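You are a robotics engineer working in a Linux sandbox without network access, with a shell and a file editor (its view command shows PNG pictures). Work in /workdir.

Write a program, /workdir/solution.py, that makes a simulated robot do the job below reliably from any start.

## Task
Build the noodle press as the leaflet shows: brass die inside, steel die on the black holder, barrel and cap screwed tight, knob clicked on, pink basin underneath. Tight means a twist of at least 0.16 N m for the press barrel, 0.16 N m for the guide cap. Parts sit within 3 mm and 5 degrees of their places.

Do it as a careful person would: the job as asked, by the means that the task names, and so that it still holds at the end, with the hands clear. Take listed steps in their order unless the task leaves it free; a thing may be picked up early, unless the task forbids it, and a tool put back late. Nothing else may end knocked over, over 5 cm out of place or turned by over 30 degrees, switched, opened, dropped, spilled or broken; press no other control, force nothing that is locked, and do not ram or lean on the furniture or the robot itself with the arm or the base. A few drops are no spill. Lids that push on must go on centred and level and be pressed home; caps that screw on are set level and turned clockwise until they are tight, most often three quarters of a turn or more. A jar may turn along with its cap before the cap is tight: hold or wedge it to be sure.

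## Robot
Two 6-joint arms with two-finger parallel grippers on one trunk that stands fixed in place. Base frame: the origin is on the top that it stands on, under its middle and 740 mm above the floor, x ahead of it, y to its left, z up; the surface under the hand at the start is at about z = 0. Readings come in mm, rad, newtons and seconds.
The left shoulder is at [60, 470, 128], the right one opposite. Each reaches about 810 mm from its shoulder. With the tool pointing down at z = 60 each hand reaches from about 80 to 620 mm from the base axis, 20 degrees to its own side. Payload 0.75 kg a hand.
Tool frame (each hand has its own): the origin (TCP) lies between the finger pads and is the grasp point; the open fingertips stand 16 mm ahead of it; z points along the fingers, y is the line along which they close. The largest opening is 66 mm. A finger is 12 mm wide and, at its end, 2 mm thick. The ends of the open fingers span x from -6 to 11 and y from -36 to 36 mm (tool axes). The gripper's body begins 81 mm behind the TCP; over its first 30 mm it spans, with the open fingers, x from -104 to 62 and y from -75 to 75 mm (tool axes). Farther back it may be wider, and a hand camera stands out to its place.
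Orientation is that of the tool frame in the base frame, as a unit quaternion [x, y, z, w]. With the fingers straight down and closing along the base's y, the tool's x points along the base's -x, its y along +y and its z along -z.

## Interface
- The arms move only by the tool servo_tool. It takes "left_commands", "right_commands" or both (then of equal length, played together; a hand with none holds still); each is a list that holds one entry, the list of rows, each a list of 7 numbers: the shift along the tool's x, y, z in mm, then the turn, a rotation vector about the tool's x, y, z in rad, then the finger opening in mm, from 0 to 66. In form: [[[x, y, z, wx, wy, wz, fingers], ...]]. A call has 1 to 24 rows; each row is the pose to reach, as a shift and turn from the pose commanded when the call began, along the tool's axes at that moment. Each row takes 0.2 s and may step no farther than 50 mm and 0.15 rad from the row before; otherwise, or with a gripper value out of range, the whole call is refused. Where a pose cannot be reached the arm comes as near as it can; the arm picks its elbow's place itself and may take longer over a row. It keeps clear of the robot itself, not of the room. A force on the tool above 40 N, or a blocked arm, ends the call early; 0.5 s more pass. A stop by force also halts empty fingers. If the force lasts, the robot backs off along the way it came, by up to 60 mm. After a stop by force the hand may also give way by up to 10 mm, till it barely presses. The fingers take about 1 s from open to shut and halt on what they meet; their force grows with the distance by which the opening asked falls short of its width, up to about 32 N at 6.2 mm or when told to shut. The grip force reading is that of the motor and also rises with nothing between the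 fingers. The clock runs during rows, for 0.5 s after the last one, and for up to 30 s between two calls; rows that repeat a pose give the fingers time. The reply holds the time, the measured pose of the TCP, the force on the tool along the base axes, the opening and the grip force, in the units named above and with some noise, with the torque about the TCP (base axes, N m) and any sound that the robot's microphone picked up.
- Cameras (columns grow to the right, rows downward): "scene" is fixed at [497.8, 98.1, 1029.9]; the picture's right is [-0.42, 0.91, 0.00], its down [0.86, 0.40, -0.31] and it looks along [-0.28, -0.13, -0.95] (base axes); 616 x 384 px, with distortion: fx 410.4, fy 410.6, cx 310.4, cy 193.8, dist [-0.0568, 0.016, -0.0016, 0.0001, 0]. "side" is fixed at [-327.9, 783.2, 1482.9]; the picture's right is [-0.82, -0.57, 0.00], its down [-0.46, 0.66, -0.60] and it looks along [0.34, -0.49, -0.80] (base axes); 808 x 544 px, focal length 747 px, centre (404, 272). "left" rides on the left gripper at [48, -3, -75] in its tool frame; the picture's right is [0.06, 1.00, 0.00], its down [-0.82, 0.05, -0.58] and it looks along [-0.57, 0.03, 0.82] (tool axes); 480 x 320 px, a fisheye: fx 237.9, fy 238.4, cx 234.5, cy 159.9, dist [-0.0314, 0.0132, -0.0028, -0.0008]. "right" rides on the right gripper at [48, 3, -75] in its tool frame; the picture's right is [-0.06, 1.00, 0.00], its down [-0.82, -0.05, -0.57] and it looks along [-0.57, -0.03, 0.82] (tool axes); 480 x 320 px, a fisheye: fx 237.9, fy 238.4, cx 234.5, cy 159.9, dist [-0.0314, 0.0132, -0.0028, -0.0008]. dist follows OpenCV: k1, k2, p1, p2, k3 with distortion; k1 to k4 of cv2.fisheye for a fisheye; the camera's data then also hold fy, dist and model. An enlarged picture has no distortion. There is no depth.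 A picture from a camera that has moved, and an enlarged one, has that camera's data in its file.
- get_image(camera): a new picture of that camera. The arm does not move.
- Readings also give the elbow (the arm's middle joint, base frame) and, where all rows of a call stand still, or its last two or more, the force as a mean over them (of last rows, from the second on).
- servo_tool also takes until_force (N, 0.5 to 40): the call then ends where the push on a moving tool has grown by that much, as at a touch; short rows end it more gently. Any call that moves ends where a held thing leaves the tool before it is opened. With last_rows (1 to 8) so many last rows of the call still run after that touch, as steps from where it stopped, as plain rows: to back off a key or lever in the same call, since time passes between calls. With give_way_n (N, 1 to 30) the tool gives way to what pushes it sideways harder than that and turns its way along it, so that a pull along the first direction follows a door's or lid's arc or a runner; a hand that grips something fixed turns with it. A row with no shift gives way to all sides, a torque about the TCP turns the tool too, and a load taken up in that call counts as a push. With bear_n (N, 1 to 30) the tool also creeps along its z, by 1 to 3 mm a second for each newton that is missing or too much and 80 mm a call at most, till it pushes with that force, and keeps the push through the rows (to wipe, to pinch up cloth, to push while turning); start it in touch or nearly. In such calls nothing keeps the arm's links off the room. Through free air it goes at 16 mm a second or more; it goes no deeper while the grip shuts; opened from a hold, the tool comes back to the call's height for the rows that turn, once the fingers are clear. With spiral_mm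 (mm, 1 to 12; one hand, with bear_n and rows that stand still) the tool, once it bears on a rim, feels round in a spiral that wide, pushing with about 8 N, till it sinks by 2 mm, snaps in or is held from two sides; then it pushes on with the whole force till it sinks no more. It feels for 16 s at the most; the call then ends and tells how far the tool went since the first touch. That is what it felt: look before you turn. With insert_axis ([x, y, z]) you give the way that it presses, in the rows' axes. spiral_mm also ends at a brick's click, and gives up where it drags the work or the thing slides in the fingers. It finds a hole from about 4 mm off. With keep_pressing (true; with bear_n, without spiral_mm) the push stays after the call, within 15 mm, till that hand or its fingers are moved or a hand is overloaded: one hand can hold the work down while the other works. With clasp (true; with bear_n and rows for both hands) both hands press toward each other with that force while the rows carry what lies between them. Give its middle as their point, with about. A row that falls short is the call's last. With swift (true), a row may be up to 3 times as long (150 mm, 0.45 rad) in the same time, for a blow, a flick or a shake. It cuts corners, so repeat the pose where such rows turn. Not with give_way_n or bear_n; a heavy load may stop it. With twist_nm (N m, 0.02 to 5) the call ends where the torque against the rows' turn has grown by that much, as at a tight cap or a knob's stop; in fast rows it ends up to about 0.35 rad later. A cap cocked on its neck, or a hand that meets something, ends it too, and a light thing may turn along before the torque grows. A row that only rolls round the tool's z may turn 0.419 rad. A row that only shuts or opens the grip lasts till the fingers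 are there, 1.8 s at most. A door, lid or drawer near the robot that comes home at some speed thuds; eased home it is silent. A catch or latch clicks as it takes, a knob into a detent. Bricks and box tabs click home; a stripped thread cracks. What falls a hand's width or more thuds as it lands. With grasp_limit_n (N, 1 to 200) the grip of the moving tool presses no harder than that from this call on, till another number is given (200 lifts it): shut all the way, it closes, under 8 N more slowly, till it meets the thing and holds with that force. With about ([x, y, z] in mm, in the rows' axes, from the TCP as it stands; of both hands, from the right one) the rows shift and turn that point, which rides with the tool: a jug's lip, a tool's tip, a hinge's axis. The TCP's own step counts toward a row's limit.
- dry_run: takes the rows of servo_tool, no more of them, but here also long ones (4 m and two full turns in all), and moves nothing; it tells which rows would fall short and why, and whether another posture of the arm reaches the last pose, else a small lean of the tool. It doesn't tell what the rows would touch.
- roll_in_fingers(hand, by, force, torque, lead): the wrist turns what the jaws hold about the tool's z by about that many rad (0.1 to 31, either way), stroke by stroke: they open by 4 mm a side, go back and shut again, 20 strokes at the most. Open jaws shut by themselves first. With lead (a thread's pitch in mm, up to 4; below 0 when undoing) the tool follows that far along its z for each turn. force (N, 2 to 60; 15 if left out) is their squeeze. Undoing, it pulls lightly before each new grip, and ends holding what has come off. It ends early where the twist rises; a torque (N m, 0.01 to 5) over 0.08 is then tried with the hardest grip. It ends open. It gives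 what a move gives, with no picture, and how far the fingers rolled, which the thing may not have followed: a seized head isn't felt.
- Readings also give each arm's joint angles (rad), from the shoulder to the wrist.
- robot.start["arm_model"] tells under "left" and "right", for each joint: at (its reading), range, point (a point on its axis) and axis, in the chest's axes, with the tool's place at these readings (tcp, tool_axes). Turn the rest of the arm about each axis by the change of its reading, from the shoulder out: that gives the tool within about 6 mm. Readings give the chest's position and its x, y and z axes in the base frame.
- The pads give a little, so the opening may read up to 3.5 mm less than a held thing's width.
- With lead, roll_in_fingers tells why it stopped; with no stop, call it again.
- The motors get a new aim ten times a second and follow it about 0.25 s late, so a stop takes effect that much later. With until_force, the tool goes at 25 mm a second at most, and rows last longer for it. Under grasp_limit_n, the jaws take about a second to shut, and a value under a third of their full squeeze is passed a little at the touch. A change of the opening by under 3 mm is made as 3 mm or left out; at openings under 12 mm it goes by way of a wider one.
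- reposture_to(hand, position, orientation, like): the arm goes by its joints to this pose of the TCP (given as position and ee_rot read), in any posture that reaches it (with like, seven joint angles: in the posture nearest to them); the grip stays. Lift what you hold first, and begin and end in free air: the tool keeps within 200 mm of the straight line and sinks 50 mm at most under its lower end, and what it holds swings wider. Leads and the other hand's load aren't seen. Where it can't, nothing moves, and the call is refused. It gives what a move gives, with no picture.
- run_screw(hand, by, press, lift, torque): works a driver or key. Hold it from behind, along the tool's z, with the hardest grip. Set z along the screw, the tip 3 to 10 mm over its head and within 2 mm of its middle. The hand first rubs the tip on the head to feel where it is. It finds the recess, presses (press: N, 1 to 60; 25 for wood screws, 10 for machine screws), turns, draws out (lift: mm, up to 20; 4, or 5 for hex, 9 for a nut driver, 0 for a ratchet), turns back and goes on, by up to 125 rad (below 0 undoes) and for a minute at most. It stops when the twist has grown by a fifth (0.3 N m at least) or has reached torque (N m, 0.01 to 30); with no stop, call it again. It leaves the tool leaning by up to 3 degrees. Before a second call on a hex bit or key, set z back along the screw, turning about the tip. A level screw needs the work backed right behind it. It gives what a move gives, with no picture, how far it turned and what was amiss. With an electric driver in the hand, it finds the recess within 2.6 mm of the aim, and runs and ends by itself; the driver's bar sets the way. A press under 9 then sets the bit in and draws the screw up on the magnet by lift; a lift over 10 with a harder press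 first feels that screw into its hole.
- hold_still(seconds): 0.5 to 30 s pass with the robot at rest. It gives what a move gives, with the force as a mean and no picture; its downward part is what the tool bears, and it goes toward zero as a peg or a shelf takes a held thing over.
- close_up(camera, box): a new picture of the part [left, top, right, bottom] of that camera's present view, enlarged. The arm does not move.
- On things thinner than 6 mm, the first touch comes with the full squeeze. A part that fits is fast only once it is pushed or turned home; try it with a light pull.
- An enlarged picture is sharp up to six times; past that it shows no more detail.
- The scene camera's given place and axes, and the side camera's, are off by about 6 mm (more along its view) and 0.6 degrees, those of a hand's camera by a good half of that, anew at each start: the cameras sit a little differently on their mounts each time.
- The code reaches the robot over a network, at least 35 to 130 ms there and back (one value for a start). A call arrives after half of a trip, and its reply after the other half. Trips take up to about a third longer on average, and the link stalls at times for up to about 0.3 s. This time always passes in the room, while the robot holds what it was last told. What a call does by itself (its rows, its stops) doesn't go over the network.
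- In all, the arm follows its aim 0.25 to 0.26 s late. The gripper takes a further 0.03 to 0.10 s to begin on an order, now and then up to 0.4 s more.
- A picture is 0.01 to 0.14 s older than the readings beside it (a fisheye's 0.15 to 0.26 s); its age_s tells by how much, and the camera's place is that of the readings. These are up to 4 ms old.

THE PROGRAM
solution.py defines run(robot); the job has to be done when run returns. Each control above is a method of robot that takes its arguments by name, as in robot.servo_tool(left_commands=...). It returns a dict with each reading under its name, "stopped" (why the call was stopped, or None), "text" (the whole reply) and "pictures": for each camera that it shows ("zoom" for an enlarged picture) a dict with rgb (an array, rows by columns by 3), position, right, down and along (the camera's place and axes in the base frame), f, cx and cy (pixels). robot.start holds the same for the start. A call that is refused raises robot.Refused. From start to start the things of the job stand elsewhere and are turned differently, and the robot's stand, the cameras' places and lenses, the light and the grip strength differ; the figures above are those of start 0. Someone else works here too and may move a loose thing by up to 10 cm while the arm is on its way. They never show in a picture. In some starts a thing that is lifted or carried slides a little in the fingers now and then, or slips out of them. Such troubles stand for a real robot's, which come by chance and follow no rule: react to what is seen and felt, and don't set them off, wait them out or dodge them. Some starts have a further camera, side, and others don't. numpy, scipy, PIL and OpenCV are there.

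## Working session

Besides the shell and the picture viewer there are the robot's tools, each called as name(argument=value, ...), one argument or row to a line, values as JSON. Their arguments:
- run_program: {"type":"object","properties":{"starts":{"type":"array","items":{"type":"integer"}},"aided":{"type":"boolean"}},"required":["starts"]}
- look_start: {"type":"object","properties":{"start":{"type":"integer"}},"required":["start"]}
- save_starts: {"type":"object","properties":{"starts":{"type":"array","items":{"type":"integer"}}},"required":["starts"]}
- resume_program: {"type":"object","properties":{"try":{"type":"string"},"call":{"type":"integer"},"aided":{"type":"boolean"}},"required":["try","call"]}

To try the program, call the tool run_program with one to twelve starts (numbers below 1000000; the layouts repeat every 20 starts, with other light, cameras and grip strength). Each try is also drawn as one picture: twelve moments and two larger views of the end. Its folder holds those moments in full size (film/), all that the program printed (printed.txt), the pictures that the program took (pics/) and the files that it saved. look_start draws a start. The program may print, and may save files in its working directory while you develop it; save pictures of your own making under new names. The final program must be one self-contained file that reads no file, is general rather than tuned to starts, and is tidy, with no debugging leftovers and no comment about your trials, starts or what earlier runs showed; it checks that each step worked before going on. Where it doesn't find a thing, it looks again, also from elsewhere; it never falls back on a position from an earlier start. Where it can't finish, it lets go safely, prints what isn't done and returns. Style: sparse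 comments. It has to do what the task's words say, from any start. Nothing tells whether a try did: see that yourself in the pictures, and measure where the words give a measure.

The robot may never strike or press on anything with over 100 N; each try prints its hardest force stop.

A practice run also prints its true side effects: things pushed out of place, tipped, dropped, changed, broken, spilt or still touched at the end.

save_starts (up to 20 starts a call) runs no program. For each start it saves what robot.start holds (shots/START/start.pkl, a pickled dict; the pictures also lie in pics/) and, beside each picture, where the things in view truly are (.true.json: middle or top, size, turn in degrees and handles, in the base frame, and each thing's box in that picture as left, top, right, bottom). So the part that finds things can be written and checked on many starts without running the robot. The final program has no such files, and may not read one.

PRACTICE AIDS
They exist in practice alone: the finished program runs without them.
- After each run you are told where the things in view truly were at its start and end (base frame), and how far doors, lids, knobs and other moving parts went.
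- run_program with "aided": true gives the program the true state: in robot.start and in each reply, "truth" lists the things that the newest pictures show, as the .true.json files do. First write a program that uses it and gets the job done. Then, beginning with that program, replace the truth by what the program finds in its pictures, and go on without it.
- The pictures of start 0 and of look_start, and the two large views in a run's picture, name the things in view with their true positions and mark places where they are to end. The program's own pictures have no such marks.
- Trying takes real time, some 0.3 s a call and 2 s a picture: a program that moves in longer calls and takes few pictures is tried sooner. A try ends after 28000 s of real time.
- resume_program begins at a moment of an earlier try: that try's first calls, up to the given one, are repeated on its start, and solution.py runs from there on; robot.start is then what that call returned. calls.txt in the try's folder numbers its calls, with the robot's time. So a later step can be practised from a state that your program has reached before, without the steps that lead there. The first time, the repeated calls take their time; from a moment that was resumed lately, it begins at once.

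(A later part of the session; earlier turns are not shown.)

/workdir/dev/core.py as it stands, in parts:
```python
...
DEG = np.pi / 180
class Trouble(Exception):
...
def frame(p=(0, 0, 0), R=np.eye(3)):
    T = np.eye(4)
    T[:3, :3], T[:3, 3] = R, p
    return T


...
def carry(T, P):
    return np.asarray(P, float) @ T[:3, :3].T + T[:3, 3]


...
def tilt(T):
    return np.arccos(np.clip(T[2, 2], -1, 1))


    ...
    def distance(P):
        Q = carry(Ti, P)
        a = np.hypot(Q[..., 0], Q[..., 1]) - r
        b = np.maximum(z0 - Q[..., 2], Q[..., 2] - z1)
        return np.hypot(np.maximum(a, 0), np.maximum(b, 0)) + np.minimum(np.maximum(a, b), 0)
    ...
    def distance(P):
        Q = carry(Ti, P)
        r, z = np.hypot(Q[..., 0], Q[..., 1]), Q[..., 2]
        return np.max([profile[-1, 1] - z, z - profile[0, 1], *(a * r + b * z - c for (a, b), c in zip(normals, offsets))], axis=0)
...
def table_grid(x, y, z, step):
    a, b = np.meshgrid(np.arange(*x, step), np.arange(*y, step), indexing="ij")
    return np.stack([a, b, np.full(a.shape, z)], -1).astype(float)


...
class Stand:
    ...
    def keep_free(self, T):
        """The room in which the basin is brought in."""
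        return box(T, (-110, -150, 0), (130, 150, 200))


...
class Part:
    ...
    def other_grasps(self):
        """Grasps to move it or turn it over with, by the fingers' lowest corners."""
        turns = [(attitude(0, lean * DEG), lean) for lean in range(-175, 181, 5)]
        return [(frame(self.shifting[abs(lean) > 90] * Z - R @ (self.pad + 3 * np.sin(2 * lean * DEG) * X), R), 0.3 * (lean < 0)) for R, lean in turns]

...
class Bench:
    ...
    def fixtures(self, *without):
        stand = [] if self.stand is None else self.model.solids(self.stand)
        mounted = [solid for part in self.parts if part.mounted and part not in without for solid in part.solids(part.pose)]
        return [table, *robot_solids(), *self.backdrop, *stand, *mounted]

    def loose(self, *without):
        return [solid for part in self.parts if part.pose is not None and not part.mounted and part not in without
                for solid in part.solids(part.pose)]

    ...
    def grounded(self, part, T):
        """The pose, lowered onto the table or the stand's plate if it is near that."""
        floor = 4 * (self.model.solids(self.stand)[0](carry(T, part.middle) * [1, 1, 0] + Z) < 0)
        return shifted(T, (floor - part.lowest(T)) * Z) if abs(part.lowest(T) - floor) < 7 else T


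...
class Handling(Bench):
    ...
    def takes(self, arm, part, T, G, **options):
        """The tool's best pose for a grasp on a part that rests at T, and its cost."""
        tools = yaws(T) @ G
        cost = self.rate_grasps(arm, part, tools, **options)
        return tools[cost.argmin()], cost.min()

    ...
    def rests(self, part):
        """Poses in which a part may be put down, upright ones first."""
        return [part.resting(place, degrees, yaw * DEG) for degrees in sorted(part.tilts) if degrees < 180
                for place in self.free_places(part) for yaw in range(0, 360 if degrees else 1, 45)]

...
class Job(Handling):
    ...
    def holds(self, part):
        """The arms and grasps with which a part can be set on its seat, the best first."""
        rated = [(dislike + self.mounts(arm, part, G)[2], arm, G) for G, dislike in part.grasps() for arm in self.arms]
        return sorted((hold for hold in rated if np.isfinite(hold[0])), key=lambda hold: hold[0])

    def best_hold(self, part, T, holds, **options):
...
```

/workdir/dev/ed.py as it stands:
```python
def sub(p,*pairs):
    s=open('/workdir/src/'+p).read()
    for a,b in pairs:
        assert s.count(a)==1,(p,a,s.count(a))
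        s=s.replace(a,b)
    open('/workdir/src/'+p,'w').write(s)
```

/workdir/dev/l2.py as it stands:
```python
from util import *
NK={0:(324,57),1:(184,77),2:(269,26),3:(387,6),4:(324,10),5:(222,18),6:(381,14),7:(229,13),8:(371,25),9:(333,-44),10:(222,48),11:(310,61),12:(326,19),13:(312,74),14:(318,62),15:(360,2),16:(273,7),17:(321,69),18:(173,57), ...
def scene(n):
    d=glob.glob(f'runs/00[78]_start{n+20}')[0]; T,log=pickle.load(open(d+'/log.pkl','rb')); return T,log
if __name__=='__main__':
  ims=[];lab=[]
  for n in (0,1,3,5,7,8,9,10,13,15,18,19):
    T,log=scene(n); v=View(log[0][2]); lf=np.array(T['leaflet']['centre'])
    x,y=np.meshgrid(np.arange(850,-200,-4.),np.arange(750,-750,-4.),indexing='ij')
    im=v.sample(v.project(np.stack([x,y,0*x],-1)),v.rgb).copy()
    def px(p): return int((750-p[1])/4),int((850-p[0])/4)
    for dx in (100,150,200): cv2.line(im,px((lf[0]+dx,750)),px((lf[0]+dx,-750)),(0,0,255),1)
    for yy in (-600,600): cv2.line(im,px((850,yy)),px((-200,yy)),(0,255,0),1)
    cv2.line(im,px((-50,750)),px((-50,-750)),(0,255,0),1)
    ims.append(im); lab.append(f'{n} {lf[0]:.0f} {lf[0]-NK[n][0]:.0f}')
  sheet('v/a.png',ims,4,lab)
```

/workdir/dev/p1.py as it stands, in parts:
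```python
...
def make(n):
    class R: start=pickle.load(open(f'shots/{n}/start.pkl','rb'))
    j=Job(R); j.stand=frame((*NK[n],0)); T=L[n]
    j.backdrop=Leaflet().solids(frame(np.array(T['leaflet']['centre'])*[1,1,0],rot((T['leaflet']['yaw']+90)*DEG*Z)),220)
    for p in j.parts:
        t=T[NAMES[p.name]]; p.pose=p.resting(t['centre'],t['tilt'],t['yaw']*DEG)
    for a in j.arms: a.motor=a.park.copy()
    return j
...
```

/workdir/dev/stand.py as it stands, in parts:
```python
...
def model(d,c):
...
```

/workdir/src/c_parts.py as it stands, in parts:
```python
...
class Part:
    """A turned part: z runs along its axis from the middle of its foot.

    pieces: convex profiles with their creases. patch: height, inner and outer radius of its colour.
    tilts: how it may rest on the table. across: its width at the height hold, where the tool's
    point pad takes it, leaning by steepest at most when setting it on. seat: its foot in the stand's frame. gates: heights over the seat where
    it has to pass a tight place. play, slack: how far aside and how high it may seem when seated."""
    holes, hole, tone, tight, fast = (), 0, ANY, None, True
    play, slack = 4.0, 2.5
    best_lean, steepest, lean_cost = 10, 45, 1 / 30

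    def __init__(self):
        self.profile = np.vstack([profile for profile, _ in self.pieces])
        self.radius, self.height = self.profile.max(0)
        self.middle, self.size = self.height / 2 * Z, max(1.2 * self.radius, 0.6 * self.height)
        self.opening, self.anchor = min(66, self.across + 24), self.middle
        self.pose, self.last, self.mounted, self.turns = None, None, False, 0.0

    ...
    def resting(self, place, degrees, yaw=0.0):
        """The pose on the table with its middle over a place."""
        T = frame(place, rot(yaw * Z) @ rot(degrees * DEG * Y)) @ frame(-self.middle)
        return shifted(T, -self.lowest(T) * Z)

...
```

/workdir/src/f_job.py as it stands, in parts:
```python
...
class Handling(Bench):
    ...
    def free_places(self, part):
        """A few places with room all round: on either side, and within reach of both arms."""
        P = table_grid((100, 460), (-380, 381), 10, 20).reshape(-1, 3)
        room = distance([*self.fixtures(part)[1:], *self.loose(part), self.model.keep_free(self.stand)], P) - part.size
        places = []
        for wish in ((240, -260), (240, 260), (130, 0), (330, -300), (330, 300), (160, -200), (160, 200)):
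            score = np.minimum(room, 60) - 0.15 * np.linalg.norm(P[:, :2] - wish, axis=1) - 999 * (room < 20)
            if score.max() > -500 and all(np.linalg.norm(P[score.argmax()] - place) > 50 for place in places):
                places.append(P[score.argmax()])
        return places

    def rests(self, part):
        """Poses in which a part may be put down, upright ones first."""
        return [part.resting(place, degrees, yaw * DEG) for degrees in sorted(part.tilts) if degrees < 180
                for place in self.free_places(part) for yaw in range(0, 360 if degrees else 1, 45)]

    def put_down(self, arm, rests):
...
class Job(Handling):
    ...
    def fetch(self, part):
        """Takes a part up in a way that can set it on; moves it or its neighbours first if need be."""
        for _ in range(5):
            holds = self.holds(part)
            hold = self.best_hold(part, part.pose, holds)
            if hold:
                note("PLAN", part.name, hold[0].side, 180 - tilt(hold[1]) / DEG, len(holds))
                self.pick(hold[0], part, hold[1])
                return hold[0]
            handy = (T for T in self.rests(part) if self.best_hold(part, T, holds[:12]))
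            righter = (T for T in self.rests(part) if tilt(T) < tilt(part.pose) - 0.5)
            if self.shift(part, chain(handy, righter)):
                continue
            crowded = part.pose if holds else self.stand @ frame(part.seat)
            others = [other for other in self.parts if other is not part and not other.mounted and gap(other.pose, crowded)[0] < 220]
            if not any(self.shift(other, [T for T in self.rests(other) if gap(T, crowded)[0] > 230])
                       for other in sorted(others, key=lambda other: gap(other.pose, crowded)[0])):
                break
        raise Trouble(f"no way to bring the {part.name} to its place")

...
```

```bash
cd /workdir && cat dev/p1.py dev/ed.py dev/lg.sh dev/build.sh dev/slips.py dev/calls.py; cat src/b_view.py
```

```text
# offline planner check on all layouts
from util import *
from l2 import NK
import time
from multiprocessing import Pool
from r1 import NAMES
NK.update({0:(322,62),1:(171,60),2:(267,10),3:(369,11),4:(318,9),5:(220,10),6:(370,10),7:(220,12),8:(369,9),9:(319,-40),10:(217,60),19:(317,10)})
L=pickle.load(open('dev/layouts.pkl','rb'))
def make(n):
    class R: start=pickle.load(open(f'shots/{n}/start.pkl','rb'))
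    j=Job(R); j.stand=frame((*NK[n],0)); T=L[n]
    j.backdrop=Leaflet().solids(frame(np.array(T['leaflet']['centre'])*[1,1,0],rot((T['leaflet']['yaw']+90)*DEG*Z)),220)
    for p in j.parts:
        t=T[NAMES[p.name]]; p.pose=p.resting(t['centre'],t['tilt'],t['yaw']*DEG)
    for a in j.arms: a.motor=a.park.copy()
    return j
def one(n):
    j=make(n); row=[]; t=time.time()
    for p in j.parts:
        holds=j.holds(p); h=j.best_hold(p,p.pose,holds)
        if h:
            c=[x[0] for x in holds if x[1] is h[0] and x[2] is h[1]][0]
            row.append(f"{h[0].side[0]}{180-tilt(h[1])/DEG:3.0f} {j.takes(h[0],p,p.pose,h[1])[1]:.1f}+{c:.1f}")
        else: row.append(f"NONE {len(holds):3d}   ")
        p.pose=j.stand@frame(p.seat); p.mounted=True
        if p.tight:
            try: a,G,f,l,_=j.plan_strokes(p); row.append(f"[{a.side[0]}{180-tilt(G)/DEG:2.0f} {(f-l)/DEG:3.0f}]")
            except Trouble: row.append("[NONE]")
            p.pose=j.stand@frame(p.tight*Z); j.model.fixed.append(p)
    return f"{n:2d} "+" | ".join(row)+f" {time.time()-t:.0f}s"
if __name__=='__main__':
    with Pool(2) as P: print("\n".join(P.map(one,[int(a) for a in sys.argv[1:]] or range(20),1)))
def sub(p,*pairs):
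    s=open('/workdir/src/'+p).read()
    for a,b in pairs:
        assert s.count(a)==1,(p,a,s.count(a))
        s=s.replace(a,b)
    open('/workdir/src/'+p,'w').write(s)
#!/bin/sh
# lg.sh RUN from to : filtered log between call numbers
grep -v -E "recognise|see stand|fingers (left|right)|errors|None stops so far${4:+|$4}" /workdir/runs/$1/log.txt | awk -v a=${2:-0} -v b=${3:-99999} '$1>=a && $1<=b' | sed -e 's/the commanded pose is now the measured one//g; s/(the readings are from after the stop)//' | cut -c1-${W:-170}
#!/bin/sh
# build.sh [extra dev files]: concatenates src into solution.py, with the dev hooks
cd /workdir; (cat src/*.py; echo; echo "def note(*a, **k): pass") > dev/core.py; cat src/*.py "$@" dev/hooks.py > solution.py
import pickle,glob,sys,re
for f in sorted(sum((glob.glob(f'/workdir/runs/{a}_start*/calls.pkl') for a in sys.argv[1:]),[])):
    L=pickle.load(open(f,'rb')); log=open(f[:-9]+'log.txt').read().split('\n')
    for k,l in enumerate(log):
        if 'TROUBLE' in l and 'slipped' in l:
            i=int(l.split()[0]); kw,r=L[i][1:]; side='left' if 'left_commands' in kw else 'right'
            t=re.sub(r"[\[\]{}',]|name|centre|foot_top_z|\.0",'',log[k+1])
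            print(f[14:-10],i,side,r[side+'_position'],len(kw[side+'_commands'][0]),r['stopped'][:18] if r['stopped'] else None,t[10:])
from util import *
d=sys.argv[1]; c=pickle.load(open(d+'/calls.pkl','rb'))
a,b=(int(sys.argv[2]),int(sys.argv[3])) if len(sys.argv)>3 else (len(c)-int(sys.argv[2]),len(c))
for i in range(a,min(b,len(c))):
    n,kw,r=c[i]
    side='left' if 'left_commands' in kw or kw.get('hand')=='left' else 'right'
    o={k:(np.round(v,2).tolist() if not isinstance(v,str) else v) for k,v in kw.items() if 'commands' not in k}
    if side+'_commands' in kw: rows=kw[side+'_commands'][0]; o['rows']=(len(rows),np.round(rows[-1],2).tolist())
    print(i,n,side[0],o)
    if isinstance(r,str): print('   REFUSED',r); continue
    if side+'_position' in r:
        print('   t',r['t'],r[side+'_position'],'F',r[side+'_wrist_force'],'M',r[side+'_moment'],'w',r[side+'_gripper_width'],r[side+'_finger_force'],*( ['q',r[side+'_joint angles']] if 'q' in sys.argv else []))
        x=[l for l in r['text'].split('\n') if not l.startswith(('t:','left_','right_','chest','left joints','right joints'))]
        if x or r['stopped']: print('   >>',r['stopped'],'|',' / '.join(x)[:420])
    elif n=='dry_run': print('   ',r['text'][:400])
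# ---------------------------------------------------------------- pictures

def camera_frame(pic):
    return frame(pic["position"], Rotation.from_matrix(np.array([pic["right"], pic["down"], pic["along"]]).T).as_matrix())


class View:
    """A picture with its camera's pose; a hand's picture also has the tool's pose and the fingers."""

    def __init__(self, pic, T=None, tool=None, fingers=()):
        self.pic, self.rgb, self.tool, self.fingers = pic, pic["rgb"], tool, list(fingers)
        self.T = camera_frame(pic) if T is None else T
        self.size = np.array(self.rgb.shape[1::-1])
        log = np.log(self.rgb.astype(np.float32) + 12)
        self.tones = np.dstack([log.mean(2), log[..., 0] - log[..., 1], log[..., 1] - log[..., 2]])

    @property
    def eye(self):
        return self.T[:3, 3]

    def project(self, P):
        pic = self.pic
        x, y, z = np.moveaxis(carry(inv(self.T), P), -1, 0)
        if pic.get("model") == "fisheye":
            r = np.hypot(x, y) + 1e-9
            t = np.minimum(np.arctan2(r, z), 1.6)
            k = t * np.polyval([*pic["dist"][::-1], 1], t * t) / r
            x, y = x * k, y * k
        else:
            x, y = np.clip(x / np.maximum(z, 1), -9, 9), np.clip(y / np.maximum(z, 1), -9, 9)
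            if pic.get("model") == "radial":
                k1, k2, p1, p2, k3 = pic["dist"]
                r2 = np.minimum(x * x + y * y, 2)
                k = np.polyval([k3, k2, k1, 1], r2)
                x, y = (x * k + 2 * p1 * x * y + p2 * (r2 + 2 * x * x),
                        y * k + 2 * p2 * x * y + p1 * (r2 + 2 * y * y))
        return np.stack([pic["f"] * x + pic["cx"], pic.get("fy", pic["f"]) * y + pic["cy"]], -1) - 0.5

    def inside(self, uv, border=3):
        (w, h), u, v = self.size / 2, uv[..., 0] + 0.5, uv[..., 1] + 0.5
        ok = (np.abs(u - w) < w - border) & (np.abs(v - h) < h - border)
        return ok & (np.hypot(u - w, v - h) < 0.97 * w - border) if self.pic.get("model") == "fisheye" else ok

    def scale(self, P):
        """Pixels per mm at a point."""
        across = unit(np.cross(P - self.eye, self.T[:3, 1]))
        return float(np.linalg.norm(self.project(P + across) - self.project(P)))

    def sample(self, uv, image=None):
        uv = uv.astype(np.float32)
        image = self.tones if image is None else image
        return cv2.remap(image, uv[..., 0], uv[..., 1], cv2.INTER_LINEAR, borderMode=cv2.BORDER_REPLICATE)


def close_up(robot, camera, view, P, half):
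    middle = np.clip(view.project(P), half, view.size - half)
    return robot.close_up(camera=camera, box=[*map(float, middle - half), *map(float, middle + half)])["pictures"]["zoom"]


class FixedCamera:
    def __init__(self, robot, name):
        self.robot, self.name, self.correction, self.before = robot, name, np.eye(4), None

    def view(self, pic):
        view = View(pic, self.correction @ camera_frame(pic))
        view.camera = self
        return view

    def look(self):
        return self.view(self.robot.get_image(camera=self.name)["pictures"][self.name])

    def zoom(self, view, P, radius):
        half = np.clip(radius * view.scale(P), view.size[1] / 12, view.size[1] / 2)
        return self.view(close_up(self.robot, self.name, view, P, half * view.size / view.size[1]))


# Colours as the red and warm tones by which they differ from the table's wood.
COLOURS = {"wood": (0, 0), "brass": (0.04, 0.42), "steel": (-0.17, -0.3), "walnut": (0.14, -0.08), "pink": (0.19, -0.3), "red": (0.62, -0.3)}


def table_grid(x, y, z, step):
    a, b = np.meshgrid(np.arange(*x, step), np.arange(*y, step), indexing="ij")
    return np.stack([a, b, np.full(a.shape, z)], -1).astype(float)


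def colour_share(view, P, colour):
    """How much each of the points shows a colour."""
    uv = view.project(table_grid((-60, 560), (-560, 560), 0, 10))
    tones = view.sample(uv)[view.inside(uv)]
    if len(tones) < 20:
        return np.zeros(P.shape[:-1])
    tones = tones[tones[:, 2] > np.percentile(tones[:, 2], 80) - 0.15]
    uv = view.project(P)
    tones = view.sample(uv) - np.median(tones, axis=0)
    likely = {name: np.exp(-np.hypot((tones[..., 1] - red) / 0.03, (tones[..., 2] - warm) / 0.06)) for name, (red, warm) in COLOURS.items()}
    return likely[colour] / (sum(likely.values()) + 1e-30) * np.clip((tones[..., 0] + 1.3) / 0.4, 0, 1) * view.inside(uv)


def peaks(score, least, apart, most):
    tops = np.argwhere((score == cv2.dilate(score, np.ones((2 * apart + 1,) * 2))) & (score > least))
    found = []
    for top in sorted(tops, key=lambda top: -score[tuple(top)]):
        if all(np.abs(top - other).max() > apart for other in found):
            found.append(tuple(top))
    return found[:most]


def change(view, before, P):
    """How much each of the points looks different from an earlier view."""
    difference = cv2.GaussianBlur(view.tones - before.tones, (0, 0), 0.8)
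    difference = np.linalg.norm(difference - np.median(difference, axis=(0, 1)), axis=2)
    return np.clip(view.sample(view.project(P), cv2.dilate(difference, np.ones((3, 3)))) / 0.1 - 0.7, 0, 1)


def blobs(view, before, colour, z, inner, outer, most=6, step=3):
    """Places at a height where a patch of a colour lies, wider than the inner and narrower than the outer radius."""
    P = table_grid((-130, 720), (-580, 660), z, step)
    share = colour_share(view, P, colour) * (change(view, before, P) if before else 1)
    r = np.hypot(*np.mgrid[-40:41, -40:41]) * step
    disc, rim = r <= inner, (r > outer) & (r < outer + 9)
    score = cv2.filter2D(share.astype(np.float32), -1, disc / disc.sum() - rim / rim.sum())
    return [P[i] for i in peaks(score, 0.22, int(outer / step * 0.7), most)]


# An edge model is an array of rows: point, tangent, outward direction, and the weights of the three
# tones (bright, red, warm) that are higher inside. With no weights any contrast counts.
ANY = np.zeros(3)
BRIGHT, RED, WARM = np.eye(3)


def edge_rows(P, tangent, out, tone):
    return np.hstack([P, *(np.broadcast_to(a, P.shape) for a in (tangent, out, tone))])


def ring(centre, r, tone=ANY, n=60):
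    a = (np.arange(n) + 0.5) * 2 * np.pi / n
    out = np.stack([np.cos(a), np.sin(a), 0 * a], 1)
    return edge_rows(np.asarray(centre) + r * out, np.cross(Z, out), out, tone)


def line(a, b, out, tone=ANY, step=6):
    a, b = np.array(a, float), np.array(b, float)
    n = max(1, int(np.linalg.norm(b - a) / step))
    return edge_rows(a + (np.arange(n)[:, None] + 0.5) / n * (b - a), unit(b - a), np.array(out, float), tone)


def facing(E, eye):
    return ((eye - E[:, :3]) * E[:, 6:9]).sum(1) > 0


def lathe(profile, eye, creases=(), tone=ANY, centre=(0, 0, 0), step=2.2):
    """The outline of a convex turned shape, (r, z) from top to bottom, and the listed creases."""
    eye = eye - centre
    profile = np.array(profile, float)
    d = np.diff(profile, axis=0)
    normals = np.vstack([[0, 1], unit(np.stack([-d[:, 1], d[:, 0]], 1)), [0, -1]])
    n = int(np.clip(2 * np.pi * profile[:, 0].max() / step, 16, 110))
    parts = []
    for i, (r, z) in enumerate(profile):
        E = ring((0, 0, z), r, tone, n)
        sight = eye - E[:, :3]
        sight = np.stack([(sight * E[:, 6:9]).sum(1), sight[:, 2]], 1)
        above, below = sight @ normals[i] > 0, sight @ normals[i + 1] > 0
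        mean = normals[i] + normals[i + 1]
        E[:, 6:9] = E[:, 6:9] * mean[0] + Z * mean[1]
        E[above & below, 9:] = 0
        parts.append(E[(above != below) | (above & below & (i in creases))])
    far, bearing = np.hypot(*eye[:2]) + 1e-6, np.arctan2(eye[1], eye[0])
    for (r0, z0), (r1, z1), (nr, nz) in zip(profile, profile[1:], normals[1:]):
        c = (r0 - nz / max(nr, 1e-6) * (eye[2] - z0)) / far
        if abs(c) < 1 and np.hypot(r1 - r0, z1 - z0) > step:
            for side in (1, -1):
                u = heading(bearing + side * np.arccos(c))
                parts.append(line(u * r0 + Z * z0, u * r1 + Z * z1, u * nr + Z * nz, tone, step))
    E = np.vstack(parts)
    E[:, :3] += centre
    return E


def image_edges(view, E, T):
    P = carry(T, E[:, :3])
    uv = view.project(P)
    along = unit(view.project(P + 0.2 * E[:, 3:6] @ T[:3, :3].T) - uv)
    normal = along[:, ::-1] * [1, -1]
    outward = ((view.project(P + 0.2 * E[:, 6:9] @ T[:3, :3].T) - uv) * normal).sum(1)
    return P, uv, along, normal * np.where(outward < 0, -1, 1)[:, None]


def contrast(drop, tone):
    return np.where(tone.any(-1), np.einsum("...k,...k", drop, tone), np.sqrt(np.einsum("...k,...k", drop, drop)))


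def seek_edges(view, E, T, reach):
    """For each model point the four best edges along its normal: their offsets and strengths."""
    P, uv, along, normal = image_edges(view, E, T)
    s = np.arange(-reach - 3, reach + 3.01, 0.5)
    grid = uv[:, None] + s[:, None] * normal[:, None]
    tones = sum(view.sample(grid + k * along[:, None]) for k in (-2, -1, 0, 1, 2)) / 5
    score = contrast(-2 * gaussian_filter1d(tones, 1.8, axis=1, order=1), E[:, None, 9:])
    a, b, c = score[:, :-2], score[:, 1:-1], score[:, 2:]
    s = s[1:-1]
    peak = (b >= a) & (b > c) & (b > 0.012) & (np.abs(s) <= reach)
    k = np.arange(len(E))[:, None], np.argsort(-b * peak * np.exp(-(s / reach) ** 2), axis=1)[:, :4]
    offset = s[k[1]] + 0.25 * (a[k] - c[k]) / np.minimum(a[k] - 2 * b[k] + c[k], -1e-9)
    strength = peak[k] * np.tanh(b[k] / 0.04)
    strength *= (b[k] / (b[k].max(1, keepdims=True) + 1e-9)).clip(0, 1) ** 0.3
    return P, uv, normal, np.where(peak[k], offset, 0), strength


def visible_edges(view, model, T, others):
    eye = carry(inv(T), view.eye)
    E = model.edges(eye)
    P = carry(T, E[:, :3])
    foreshortened = np.linalg.norm(np.cross(unit(E[:, :3] - eye), E[:, 3:6]), axis=1) < np.arange(len(E)) * 0.618 % 1
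    keep = view.inside(view.project(P)) & ~foreshortened
    keep[keep] = ~hidden(model.solids(T), P[keep], view.eye, -0.7)
    keep[keep] = ~hidden([*others, *view.fingers], P[keep], view.eye, 0.8)
    return E[keep]


def slide(view, model, T, others, reach):
    """Shifts a model across the line of sight, by up to reach mm, to where its edges match best."""
    E = visible_edges(view, model, T, others)
    if len(E) < 12:
        return T, 0.0
    E = E[::len(E) // 120 + 1]
    P, uv, _, normal = image_edges(view, E, T)
    middle = P.mean(0)
    pixels = reach * view.scale(middle)
    step = max(1.0, pixels / 16)
    soft = cv2.GaussianBlur(view.tones, (0, 0), 0.8 * step)
    a = np.arange(-pixels, pixels + 0.01, step)
    shifts = np.stack(np.meshgrid(a, a), -1).reshape(-1, 2)
    at = uv + shifts[:, None]
    drop = view.sample(at - step * normal, soft) - view.sample(at + step * normal, soft)
    score = (np.tanh(contrast(drop, E[:, 9:]) / 0.2) * view.inside(at)).mean(1)
    best = (score - 0.03 * (shifts ** 2).sum(1) / pixels ** 2).argmax()
    sight = unit(middle - view.eye)
    across = unit(np.cross(view.T[:3, 1], sight))
    plane = np.array([across, np.cross(sight, across)])
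    J = view.project(middle + plane) - view.project(middle)
    return shifted(T, np.linalg.solve(J.T, shifts[best]) @ plane), float(score[best])


def consensus(J, offsets, strength, soft, off, spread, draws):
    """The small motion that the most edges agree on, from random draws of edges, and its information."""
    prior = np.diag(spread ** -2.0)
    J, offsets, n = J / soft[:, None], offsets / soft[:, None], np.arange(len(J))

    def gains(x, widen=1.0):
        return strength / (1 + ((offsets - (x @ J.T)[..., None]) / widen) ** 2) ** 2

    def merit(x):
        return gains(x).max(-1).sum(-1) - (((x + off) / spread) ** 2).sum(-1)

    starts = np.zeros((1, 6))
    if draws and strength.any():
        random = np.random.default_rng(0)
        chance = strength.max(1) * (((J @ np.linalg.inv(J.T @ J + prior)) * J).sum(1) + 3 / len(J))
        i = random.choice(len(J), (draws, 7), p=chance / chance.sum())
        k = (strength[i] * random.random((draws, 7, 4))).argmax(-1)
        Jt = np.swapaxes(J[i], 1, 2)
        x = np.linalg.solve(Jt @ J[i] + prior, Jt @ offsets[i, k][..., None] - (prior @ off)[:, None])[..., 0]
        starts = np.vstack([starts, x[np.argsort(-merit(x))[:8]]])
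    results = []
    for x in starts:
        for widen in (2, 1.4, 1, 1, 1):
            gain = gains(x, widen)
            k = gain.argmax(1)
            Jw = 0.25 * J.T * gain[n, k]
            x = np.linalg.solve(Jw @ J + prior, Jw @ offsets[n, k] - prior @ off)
        results.append((x, Jw @ J))
    return max(results, key=lambda result: merit(result[0]))


class Fit(NamedTuple):
    pose: np.ndarray
    share: float
    information: np.ndarray


def fit(views, model, T, spread, reaches, others=(), axes=np.eye(3), prior=None):
    """Fits a model's edges to pictures, seeking within each reach (mm) in turn. spread (mm, rad, along
    axes) tells how far it may lie from the prior. share is the part of the edges that match."""
    prior = T if prior is None else prior
    for reach in reaches:
        pivot, found = carry(T, model.middle), []
        for view in views:
            E = visible_edges(view, model, T, others)
            if len(E) >= 4:
                scale = view.scale(carry(T, E[:, :3].mean(0)))
                pixels = max(2.0, reach * scale)
                P, uv, normal, offsets, strength = seek_edges(view, E, T, pixels)
                G = np.stack([((view.project(P + 0.1 * e) - uv) * normal).sum(1) * 10 for e in np.eye(3)], 1)
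                found.append((np.hstack([G @ axes, np.cross(P - pivot, G) @ axes]), offsets, strength,
                              np.full(len(E), max(0.6, pixels / 5)), np.full(len(E), max(0.9, 0.3 * scale))))
        if sum(len(part[0]) for part in found) < 20:
            return Fit(T, 0.0, np.zeros((6, 6)))
        J, offsets, strength, soft, near = map(np.concatenate, zip(*found))
        off = np.r_[(pivot - carry(prior, model.middle)) @ axes, rotvec(T @ inv(prior)) @ axes]
        x, information = consensus(J, offsets, strength, soft, off, np.array(spread, float), 500 * (reach > 1.6))
        T = shifted(turned(T, axes @ x[3:], pivot), axes @ x[:3])
    return Fit(T, float((np.sqrt(strength) * (np.abs(offsets - (J @ x)[:, None]) < near[:, None])).max(1).mean()), information)
```

```bash
cd /workdir && cat > /tmp/e1.py <<'EOF'
import sys; sys.path.insert(0,'dev')
from ed import sub
sub('f_job.py',('''        """A few places with room all round: on either side, and within reach of both arms."""
        P = table_grid((100, 460), (-380, 381), 10, 20).reshape(-1, 3)
        room = distance([*self.fixtures(part)[1:], *self.loose(part), self.model.keep_free(self.stand)], P) - part.size
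        places = []
        for wish in ((240, -260), (240, 260), (130, 0), (330, -300), (330, 300), (160, -200), (160, 200)):
            score = np.minimum(room, 60) - 0.15 * np.linalg.norm(P[:, :2] - wish, axis=1) - 999 * (room < 20)
            if score.max() > -500 and all(np.linalg.norm(P[score.argmax()] - place) > 50 for place in places):
                places.append(P[score.argmax()])
        return places
''','''        """Places with room all round, the handiest first."""
        P = table_grid((100, 460), (-380, 381), 10, 20).reshape(-1, 3)
        room = distance([*self.fixtures(part)[1:], *self.loose(part), self.model.keep_free(self.stand)], P) - part.size
        score = np.minimum(room, 60) - 0.15 * np.hypot(P[:, 0] - 240, np.abs(P[:, 1]) - 240)
        places = []
        for place in P[room > 20][np.argsort(-score[room > 20])]:
            if all(np.linalg.norm(place - other) > 75 for other in places):
                places.append(place)
        return places
'''),
('''        return [part.resting(place, degrees, yaw * DEG) for degrees in sorted(part.tilts) if degrees < 180
                for place in self.free_places(part) for yaw in range(0, 360 if degrees else 1, 45)]
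''','''        places = self.free_places(part)
        return [part.resting(place, degrees, yaw * DEG) for degrees in sorted(part.tilts) if degrees < 180
                for place in places[:10 if degrees else None] for yaw in range(0, 360 if degrees else 1, 30)]
'''))
sub('c_parts.py',('best_lean, steepest, lean_cost = 10, 45, 1 / 30','best_lean, steepest, lean_cost = 10, 60, 1 / 30'))
EOF
python /tmp/e1.py && sh dev/build.sh && cd dev && (cd .. && export PYTHONPATH=dev && time python dev/p3.py 5 0; time python dev/p3.py 2 16)
```

```text
Traceback (most recent call last):
  File "/workdir/dev/p3.py", line 2, in <module>
    from p1 import *
  File "/workdir/dev/p1.py", line 2, in <module>
    from util import *
  File "/workdir/dev/util.py", line 2, in <module>
    from core import *
  File "/workdir/dev/core.py", line 6, in <module>
    import cv2
ModuleNotFoundError: No module named 'cv2'

real	0m0.088s
user	0m0.081s
sys	0m0.004s
Traceback (most recent call last):
  File "/workdir/dev/p3.py", line 2, in <module>
    from p1 import *
  File "/workdir/dev/p1.py", line 2, in <module>
    from util import *
  File "/workdir/dev/util.py", line 2, in <module>
    from core import *
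  File "/workdir/dev/core.py", line 6, in <module>
    import cv2
ModuleNotFoundError: No module named 'cv2'

real	0m0.075s
user	0m0.071s
sys	0m0.004s
```

```bash
cd /workdir && time python dev/p3.py 5 0; time python dev/p3.py 2 16
```

```text
ok   L7 cap rel(-247,-204) abs(-27,-192) t0 y0 cap:r55(w55) 1s
ok   L17 brass die rel(-84,45) abs(237,114) t180 y6 brass:l150(w-30) ->220,-252,t90 brass:r-40(w51) 7s
ok   L3 brass die rel(122,-158) abs(491,-147) t90 y262 cap:r55(w55) ->240,260,t0 brass:r45(w-48) 7s
FAIL L7 brass die rel(-159,-203) abs(61,-191) t90 y63  6s
ok   L8 brass die rel(-130,-181) abs(239,-172) t0 y233 brass:r10(w10) 1s
FAIL L7 brass die rel(38,-188) abs(258,-176) t90 y140  7s
ok   L0 brass die rel(96,-223) abs(418,-161) t0 y86 brass:r20(w20) 1s
ok   L15 brass die rel(-151,-61) abs(209,-59) t90 y54 brass:l-55(w40) 1s
real	0m1.232s
user	0m1.173s
sys	0m0.105s

real	0m14.905s
user	0m28.199s
sys	0m0.612s
```

```bash
cd /workdir && cat > /tmp/d1.py <<'EOF'
import sys; sys.path.insert(0,'dev')
from p1 import *
j=make(7)
for p in j.parts[:2]:
    p.pose=j.stand@frame(p.seat); p.mounted=True
p=j.parts[2]; p.pose=j.grounded(p,p.resting(np.array([258,-176,0.]),90,140*DEG))
for q in j.parts: print(q.name,carry(q.pose,q.middle).round())
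def ln(G): return round(np.sign(-G[2,0])*(180-tilt(G)/DEG))
H=j.holds(p); print([(a.side[0],ln(G),round(c,1)) for c,a,G in H])
rated=[(d+j.takes(a,p,p.pose,G)[1],a,G) for G,d in p.other_grasps() for a in j.arms]
S=sorted([h for h in rated if np.isfinite(h[0])],key=lambda h:h[0]); print([(a.side[0],ln(G),round(c,1)) for c,a,G in S])
print(np.array(j.free_places(p))[:,:2].tolist())
for T in j.rests(p):
    a=j.best_hold(p,T,H); b=j.best_hold(p,T,S)
    if tilt(T)>1 and (a or b): print(carry(T,p.middle).round(),round(np.arctan2(T[1,2],T[0,2])/DEG),a and (a[0].side[0],ln(a[1])),b and (b[0].side[0],ln(b[1])),end=' | ')
EOF
python /tmp/d1.py | cut -c1-3500
```

```text
basin [220.  12.  27.]
steel die [255. -96.  20.]
brass die [ 258. -176.   21.]
barrel [297. 237.  27.]
plunger [ 244. -424.   62.]
cap [ -27. -192.   10.]
knob [ 458. -292.   18.]
[('l', 10, np.float64(0.8)), ('l', 15, np.float64(0.8)), ('r', 10, np.float64(0.8)), ('l', 20, np.float64(0.9)), ('r', 15, np.float64(0.9)), ('l', 25, np.float64(0.9)), ('r', 20, np.float64(0.9)), ('l', 30, np.float64(0.9)), ('r', 25, np.float64(1.0)), ('r', 30, np.float64(1.0)), ('l', 5, np.float64(1.0)), ('l', 35, np.float64(1.1)), ('r', 35, np.float64(1.1)), ('r', 5, np.float64(1.1)), ('l', 0, np.float64(1.2)), ('l', 40, np.float64(1.3)), ('r', 40, np.float64(1.3)), ('r', 0, np.float64(1.3)), ('l', -5, np.float64(1.3)), ('l', -10, np.float64(1.4)), ('r', -5, np.float64(1.4)), ('l', -15, np.float64(1.4)), ('l', -20, np.float64(1.4)), ('r', -10, np.float64(1.4)), ('r', 45, np.float64(1.5)), ('l', 45, np.float64(1.5)), ('l', -25, np.float64(1.5)), ('r', -15, np.float64(1.5)), ('r', -20, np.float64(1.5)), ('l', -30, np.float64(1.5)), ('r', -25, np.float64(1.6)), ('r', -30, np.float64(1.6)), ('l', -35, np.float64(1.7)), ('r', -35, np.float64(1.7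)), ('l', -40, np.float64(1.9)), ('r', -40, np.float64(1.9)), ('l', -45, np.float64(2.0)), ('r', -45, np.float64(2.1)), ('l', -50, np.float64(2.2)), ('r', -50, np.float64(2.3)), ('l', -55, np.float64(2.4)), ('r', -55, np.float64(2.4)), ('r', 50, np.float64(2.7)), ('l', 50, np.float64(2.7)), ('r', 55, np.float64(2.9)), ('l', 55, np.float64(2.9)), ('r', -60, np.float64(3.0)), ('r', 60, np.float64(3.0)), ('l', 60, np.float64(3.1)), ('l', -60, np.float64(3.1))]
[('r', 90, np.float64(0.1)), ('r', 95, np.float64(0.2)), ('r', 100, np.float64(0.2)), ('r', 105, np.float64(0.2)), ('r', 110, np.float64(0.2)), ('r', 115, np.float64(0.3)), ('r', 85, np.float64(0.3)), ('r', 120, np.float64(0.3)), ('r', 125, np.float64(0.3)), ('r', 130, np.float64(0.3)), ('r', 135, np.float64(0.4)), ('r', 140, np.float64(0.4)), ('r', -90, np.float64(0.5)), ('r', -95, np.float64(0.5)), ('r', -100, np.float64(0.5)), ('r', -105, np.float64(0.5)), ('r', -110, np.float64(0.5)), ('r', -115, np.float64(0.5)), ('r', -120, np.float64(0.5)), ('r', -125, np.float64(0.5)), ('r', -130, np.float64(0.5)), ('r', -85, np.float64(0.5)), ('r', 80, np.float64(0.6)), ('r', -80, np.float64(0.8)), ('r', 75, np.float64(0.9)), ('r', 145, np.float64(1.1)), ('r', 70, np.float64(1.2)), ('r', -75, np.float64(1.2)), ('r', -135, np.float64(1.3)), ('r', -70, np.float64(1.5)), ('r', -65, np.float64(1.8)), ('r', 150, np.float64(1.9)), ('r', 65, np.float64(2.3)), ('r', -60, np.float64(2.8))]
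[[240.0, -240.0], [180.0, 260.0], [160.0, -240.0], [220.0, -320.0], [300.0, -300.0], [200.0, 340.0], [100.0, 260.0], [280.0, 380.0], [360.0, -360.0], [360.0, 360.0], [100.0, -300.0], [440.0, 340.0], [320.0, -220.0], [380.0, -280.0], [440.0, -380.0]]
[ 240. -240.   21.] 0 ('r', 45) ('r', 90) | [ 240. -240.   21.] 30 ('r', -45) ('r', 90) | [ 240. -240.   21.] 60 ('r', 55) ('r', 90) | [ 240. -240.   21.] 90 ('r', -50) ('r', 90) | [ 240. -240.   21.] 120 ('r', -55) ('r', 90) | [ 240. -240.   21.] 150 None ('r', 90) | [ 240. -240.   21.] 180 None ('r', 90) | [ 240. -240.   21.] -150 ('r', -60) ('r', 100) | [ 240. -240.   21.] -120 ('r', -60) ('r', 90) | [ 240. -240.   21.] -90 ('r', -55) ('r', 90) | [ 240. -240.   21.] -60 ('r', -40) ('r', 90) | [ 240. -240.   21.] -30 ('r', -40) ('r', 90) | [180. 260.  21.] 0 ('l', 60) None | [180. 260.  21.] 30 ('l', 45) None | [180. 260.  21.] 60 ('l', 45) None | [180. 260.  21.] 90 ('l', -45) None | [180. 260.  21.] 120 ('l', -60) None | [180. 260.  21.] -120 ('l', -55) None | [180. 260.  21.] -90 ('l', -50) None | [180. 260.  21.] -60 ('l', -45) None | [180. 260.  21.] -30 ('l', -60) None | [ 160. -240.   21.] 0 ('r', -40) ('r', 90) | [ 160. -240.   21.] 30 ('r', 45) ('r', 90) | [ 160. -240.   21.] 60 ('r', 60) ('r', 90) | [ 160. -240.   21.] 90 ('r', -45) ('r', 90) | [ 160. -240.   21.] 120 None ('r', 95) | [ 160. -240.   21.] 150 None ('r', 105) | [ 160. -240.   21.] 180 None ('r', 105) | [ 160. -240.   21.] -150 None ('r', -95) | [ 160. -240.   21.] -120 ('r', -60) ('r', -90) | [ 160. -240.   21.] -90 ('r', -55) ('r', 90) | [ 160. -240.   21.] -60 ('r', -45) ('r', 90) | [ 160. -240.   21.] -30 ('r', -40) ('r', 85) | [ 220. -320.   21.] 0 ('r', 45) ('r', 90) | [ 220. -320.   21.] 30 ('r', -45) ('r', 90) | [ 220. -320.   21.] 60 ('r', 45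) ('r', 90) | [ 220. -320.   21.] 90 ('r', -45) ('r', 90) | [ 220. -320.   21.] 120 ('r', -55) ('r', 90) | [ 220. -320.   21.] 150 None ('r', 90) | [ 220. -320.   21.] 180 None ('r', 90) | [ 220. -320.   21.] -150 ('r', -60) ('r', 90) | [ 220. -320.   21.] -120 None ('r', -90) | [ 220. -320.   21.] -90 None ('r', 105) | [ 220. -320.   21.] -60 ('r', -60) ('r', 90) | [ 220. -320.   21.] -30 ('r', 45) ('r', 90) | [ 300. -300.   21.] 0 ('r', -55) ('r', 90) | [ 300. -300.   21.] 30 ('r', 60) ('r', 90) | [ 300. -300.   21.] 60 ('r', -55) ('r', 90) | [ 300. -300.   21.] 90 ('r', -45) ('r', 90) | [ 300. -300.   21.] 120 ('r', -55) ('r', 90) | [ 300. -300.   21.] 150 ('r', -55) ('r', 90) | [ 300. -300.   21.] 180 ('r', -55) ('r', 90) | [ 300. -300.   21.] -150 ('r', -55) ('r', 90) | [ 300. -300.   21.] -120 None ('r', 95) | [ 300. -300.   21.] -90 ('r', -55) ('r', 90) | [ 300. -300.   21.] -60 ('r', -40) ('r', 90) | [ 300. -300.   21.] -30 ('r', 45) ('r', 90) | [200. 340.  21.] 0 ('l', 45) None | [200. 340.  21.] 30 ('l', 45) None | [200. 340.  21.] 60 ('l', -40) None | [200. 340.  21.] 90 ('l', -45) None | [200. 340.  21.] 120 ('l', -60) None | [200. 340.  21.] -120 ('l', -55) None | [200. 340.  21.] -90 ('l', -50) None | [200. 340.  21.] -60 ('l', -55) None | [200. 340.  21.] -30 ('l', 60) None | [100. 260.  21.] 0 ('l', -40) None | [100. 260.  21.] 30 ('l', -40) None | [100. 260.  21.] 60 ('l', -45) None | [100. 260.  21.] 90 ('l', -60) None | [100. 260.  21.] -90 ('l', -50) None | [100. 260.  21.] -60 ('l', -40) None | [100. 260.  21.] -30 ('l', -40) None | [280. 380.  21.] 0 ('l', 45) None | [280. 380.  21.] 30 ('l', -40) None | [280. 380.  21.] 60 ('l', -40) None | [280. 380.  21.] 90 ('l', -40) None | [280. 380.  21.] 120 ('l', -45) None | [280. 380.  21.] 150 ('l', -55)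 None | [280. 380.  21.] 180 ('l', -55) None | [280. 380.  21.] -150 ('l', -55) None | [280. 380.  21.] -120 ('l', -55) None | [280. 380.  21.] -90 
```

```bash
cd /workdir && cat > /tmp/e1.py <<'EOF'
import sys; sys.path.insert(0,'dev')
from ed import sub
sub('f_job.py',('''            handy = (T for T in self.rests(part) if self.best_hold(part, T, holds[:12]))
''','''            good = [hold for hold in holds if hold[0] < holds[0][0] + 1.3]
            handy = (T for T in self.rests(part) if self.best_hold(part, T, good))
'''))
EOF
python /tmp/e1.py && sh dev/build.sh && (time python dev/p3.py 2 30 1; time python dev/p3.py 1 20 2; python dev/p3.py 4 24 3) 2>&1 | cut -c1-150
```

```text
ok   L4 brass die rel(-35,-238) abs(283,-229) t0 y147 brass:r10(w10) 1s
ok   L0 brass die rel(-80,-115) abs(242,-53) t90 y353 brass:r45(w-48) 1s
FAIL L14 brass die rel(62,-135) abs(380,-73) t90 y100 cap:r0(w0) ->240,-320,t0 19s
ok   L8 brass die rel(79,-161) abs(448,-152) t180 y330 cap:r55(w55) ->240,260,t0 brass:r140(w-40) ->236,-246,t90 brass:r60(w-30) 20s
ok   L6 brass die rel(-7,-124) abs(363,-114) t90 y271 brass:r-40(w53) 1s
ok   L1 brass die rel(92,-186) abs(263,-126) t0 y283 brass:r15(w15) 1s
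ok   L4 brass die rel(106,-256) abs(424,-247) t90 y170 brass:r-55(w40) 1s
ok   L12 brass die rel(-168,-172) abs(158,-153) t0 y259 brass:r15(w15) 1s
FAIL L8 brass die rel(-80,-17) abs(289,-8) t90 y230 cap:r0(w0) ->240,-240,t0 barre:l65(w-30) ->240,280,t0 5s
ok   L6 brass die rel(-35,-152) abs(335,-142) t90 y9 brass:r60(w-36) 1s
ok   L9 brass die rel(124,-238) abs(443,-278) t90 y319 brass:r45(w-45) 1s
ok   L1 brass die rel(-91,-217) abs(80,-157) t180 y76 brass:r-130(w50) ->224,-254,t90 brass:r-55(w40) 3s
ok   L17 brass die rel(-150,-237) abs(171,-168) t90 y59 knob:l50(w50) ->220,320,t0 brass:l-40(w50) 2s
ok   L11 brass die rel(-168,-34) abs(142,27) t180 y152 brass:l-130(w50) ->236,294,t90 brass:l-40(w51) 10s
ok   L1 brass die rel(-61,-136) abs(110,-76) t90 y71 brass:r90(w20) ->212,-260,t90 brass:r-55(w40) 3s
FAIL L15 brass die rel(-92,-32) abs(268,-30) t90 y26 plung:l40(w40) ->200,280,t0 21s
ok   L17 brass die rel(74,-191) abs(395,-122) t0 y46 brass:r15(w15) 1s
ok   L2 brass die rel(-35,-179) abs(232,-169) t180 y164 brass:r140(w-40) ->236,-266,t90 brass:r60(w-30) 5s

real	0m53.538s
user	1m35.433s
sys	0m0.208s
FAIL L18 steel die rel(49,-81) abs(222,-24) t90 y67 brass:r35(w35) ->200,-260,t0 plung:r0(w0) ->360,-260,t0 5s
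ok   L6 steel die rel(-6,-261) abs(364,-251) t180 y279 steel:r140(w-40) ->236,-246,t90 steel:r-40(w51) 6s
ok   L14 steel die rel(-137,-13) abs(181,49) t0 y318 steel:r10(w10) 1s
ok   L10 steel die rel(102,-172) abs(319,-112) t90 y146 steel:r90(w0) ->444,-254,t90 steel:r45(w-48) 5s
ok   L11 steel die rel(20,-250) abs(330,-189) t180 y158 steel:l-130(w50) ->236,294,t90 steel:l50(w-41) ->240,300,t0 steel:l5(w5) 8s
ok   L1 steel die rel(-62,-128) abs(109,-68) t90 y78 steel:r95(w21) ->212,-260,t90 steel:r-45(w45) 3s
ok   L5 steel die rel(-158,-193) abs(62,-183) t0 y164 steel:r25(w25) 1s
ok   L5 steel die rel(97,-79) abs(317,-69) t90 y350 steel:r90(w20) ->272,-380,t90 steel:r45(w-45) 3s
FAIL L15 steel die rel(75,-87) abs(435,-85) t180 y71 brass:r45(w45) ->240,240,t0 cap:r45(w45) ->140,180,t0 5s
ok   L19 steel die rel(-112,-157) abs(205,-147) t0 y41 steel:r10(w10) 1s
ok   L16 steel die rel(14,-162) abs(287,-155) t90 y182 cap:r55(w55) ->240,260,t0 knob:l50(w50) ->120,240,t0 steel:r60(w-36) 15s
ok   L10 steel die rel(-97,-188) abs(120,-128) t90 y200 steel:r95(w21) ->444,-254,t90 steel:r45(w-48) 5s

real	0m34.066s
user	0m57.510s
sys	0m0.447s
ok   L16 plunger rel(-94,-228) abs(179,-221) t0 y209 plung:r30(w30) 1s
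ok   L0 plunger rel(-31,-112) abs(291,-50) t0 y57 plung:l10(w10) 1s
ok   L15 plunger rel(38,-191) abs(398,-189) t0 y105 plung:r25(w25) 1s
ok   L4 plunger rel(67,-200) abs(385,-191) t0 y79 plung:r25(w25) 1s
ok   L18 plunger rel(73,-256) abs(246,-199) t0 y37 plung:r25(w25) 1s
FAIL L11 plunger rel(-44,-113) abs(266,-52) t98 y53 knob:r0(w0) ->320,-320,t0 20s
ok   L4 plunger rel(-77,-254) abs(241,-245) t98 y99 plung:r60(w-38) ->260,-360,t0 plung:r25(w25) 3s
ok   L15 plunger rel(69,-211) abs(429,-209) t0 y204 plung:r25(w25) 1s
ok   L9 plunger rel(-75,-117) abs(244,-157) t0 y306 plung:r15(w15) 1s
FAIL L18 plunger rel(-153,-185) abs(20,-128) t98 y133 knob:r-40(w-40) ->320,-240,t0 8s
```

```bash
cd /workdir && (python dev/p3.py 3 24 4; python dev/p3.py 5 20 5; python dev/p3.py 6 24 6; python dev/p3.py 0 20 7) 2>&1 | cut -c1-150
```

```text
ok   L14 barrel rel(-6,291) abs(312,353) t180 y29 barre:l-115(w65) ->198,320,t93 barre:l-55(w39) 7s
ok   L9 barrel rel(-50,229) abs(269,189) t0 y63 barre:l20(w20) 1s
ok   L13 barrel rel(4,265) abs(316,339) t180 y172 barre:l140(w-40) ->201,-183,t93 barre:r-80(w16) 7s
ok   L17 barrel rel(82,294) abs(403,363) t0 y133 barre:l20(w20) 1s
ok   L10 barrel rel(-12,120) abs(205,180) t0 y345 barre:l30(w30) 1s
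ok   L17 barrel rel(-98,128) abs(223,197) t0 y231 barre:l20(w20) 1s
ok   L2 barrel rel(-48,206) abs(219,216) t180 y15 barre:l-115(w65) ->198,280,t93 barre:l-50(w44) 5s
ok   L5 barrel rel(2,235) abs(222,245) t180 y99 barre:l-115(w65) ->198,280,t93 barre:l-55(w39) 4s
ok   L17 barrel rel(-59,290) abs(262,359) t0 y155 barre:l20(w20) 1s
ok   L12 barrel rel(136,265) abs(462,284) t0 y142 barre:l20(w20) 1s
ok   L3 barrel rel(54,130) abs(423,141) t93 y254 barre:l-85(w13) 1s
ok   L16 barrel rel(33,145) abs(306,152) t0 y222 barre:l20(w20) 1s
ok   L17 barrel rel(-134,180) abs(187,249) t0 y175 barre:l20(w20) 1s
ok   L13 cap rel(89,-126) abs(401,-52) t90 y103 cap:r95(w5) ->190,-220,t90 cap:r45(w-46) 4s
ok   L19 cap rel(-47,-87) abs(270,-77) t0 y16 cap:r-25(w-25) 1s
ok   L5 cap rel(142,-263) abs(362,-253) t180 y304 cap:r140(w-40) ->235,-249,t90 cap:r55(w-36) 5s
ok   L2 cap rel(-12,-184) abs(255,-174) t180 y22 cap:r-125(w55) ->251,-265,t90 cap:r55(w-35) 6s
ok   L19 cap rel(-83,-257) abs(234,-247) t180 y23 cap:r145(w-35) ->245,-249,t90 cap:r45(w-48) 5s
ok   L5 cap rel(-93,-207) abs(127,-197) t180 y243 cap:r140(w-40) ->235,-249,t90 cap:r55(w-36) 5s
ok   L13 cap rel(52,-169) abs(364,-95) t0 y135 cap:r-35(w-35) 1s
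ok   L13 cap rel(62,-231) abs(374,-157) t90 y55 cap:r90(w0) ->190,-220,t90 cap:r45(w-46) 4s
FAIL L8 knob rel(-60,-73) abs(309,-64) t90 y135  1s
ok   L8 knob rel(32,-183) abs(401,-174) t65 y119 knob:r45(w-26) 0s
ok   L13 knob rel(-131,41) abs(181,115) t90 y306 knob:l115(w27) ->240,-224,t65 knob:r35(w-30) 5s
ok   L3 knob rel(-104,-246) abs(265,-235) t0 y156 knob:r30(w30) 0s
FAIL L10 knob rel(-131,-7) abs(86,53) t90 y179  1s
ok   L8 knob rel(114,-103) abs(483,-94) t180 y194 knob:r140(w-40) ->240,-258,t90 knob:r45(w-45) 9s
ok   L11 knob rel(-82,-262) abs(228,-201) t65 y130 knob:r45(w-26) 1s
ok   L4 knob rel(4,-253) abs(322,-244) t180 y227 knob:r140(w-40) ->240,-222,t90 knob:r45(w-45) 12s
ok   L12 knob rel(121,-216) abs(447,-197) t65 y192 knob:r25(w-42) 0s
ok   L11 knob rel(89,-254) abs(399,-193) t90 y177 knob:r50(w-41) 1s
ok   L8 knob rel(-86,-285) abs(283,-276) t65 y75 knob:r35(w-31) 0s
ok   L12 basin rel(-74,254) abs(252,273) t0 y2 basin:l0(w0) 1s
ok   L16 basin rel(-81,32) abs(192,39) t0 y160 basin:l0(w0) 1s
ok   L9 basin rel(7,298) abs(326,258) t0 y285 basin:l0(w0) 1s
ok   L12 basin rel(-166,9) abs(160,28) t0 y249 basin:l0(w0) 1s
ok   L17 basin rel(-52,-59) abs(269,10) t0 y299 basin:r-20(w-20) 1s
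ok   L10 basin rel(-141,135) abs(76,195) t0 y183 basin:l-20(w-20) 1s
ok   L12 basin rel(-54,155) abs(272,174) t0 y21 basin:l0(w0) 1s
ok   L17 basin rel(-46,56) abs(275,125) t0 y54 basin:l0(w0) 1s
ok   L7 basin rel(-49,292) abs(171,304) t0 y212 basin:l-20(w-20) 1s
ok   L16 basin rel(24,170) abs(297,177) t0 y243 basin:l0(w0) 1s
ok   L19 basin rel(-29,26) abs(288,36) t0 y145 basin:l0(w0) 1s
ok   L3 basin rel(-139,288) abs(230,299) t0 y77 basin:l0(w0) 1s
```

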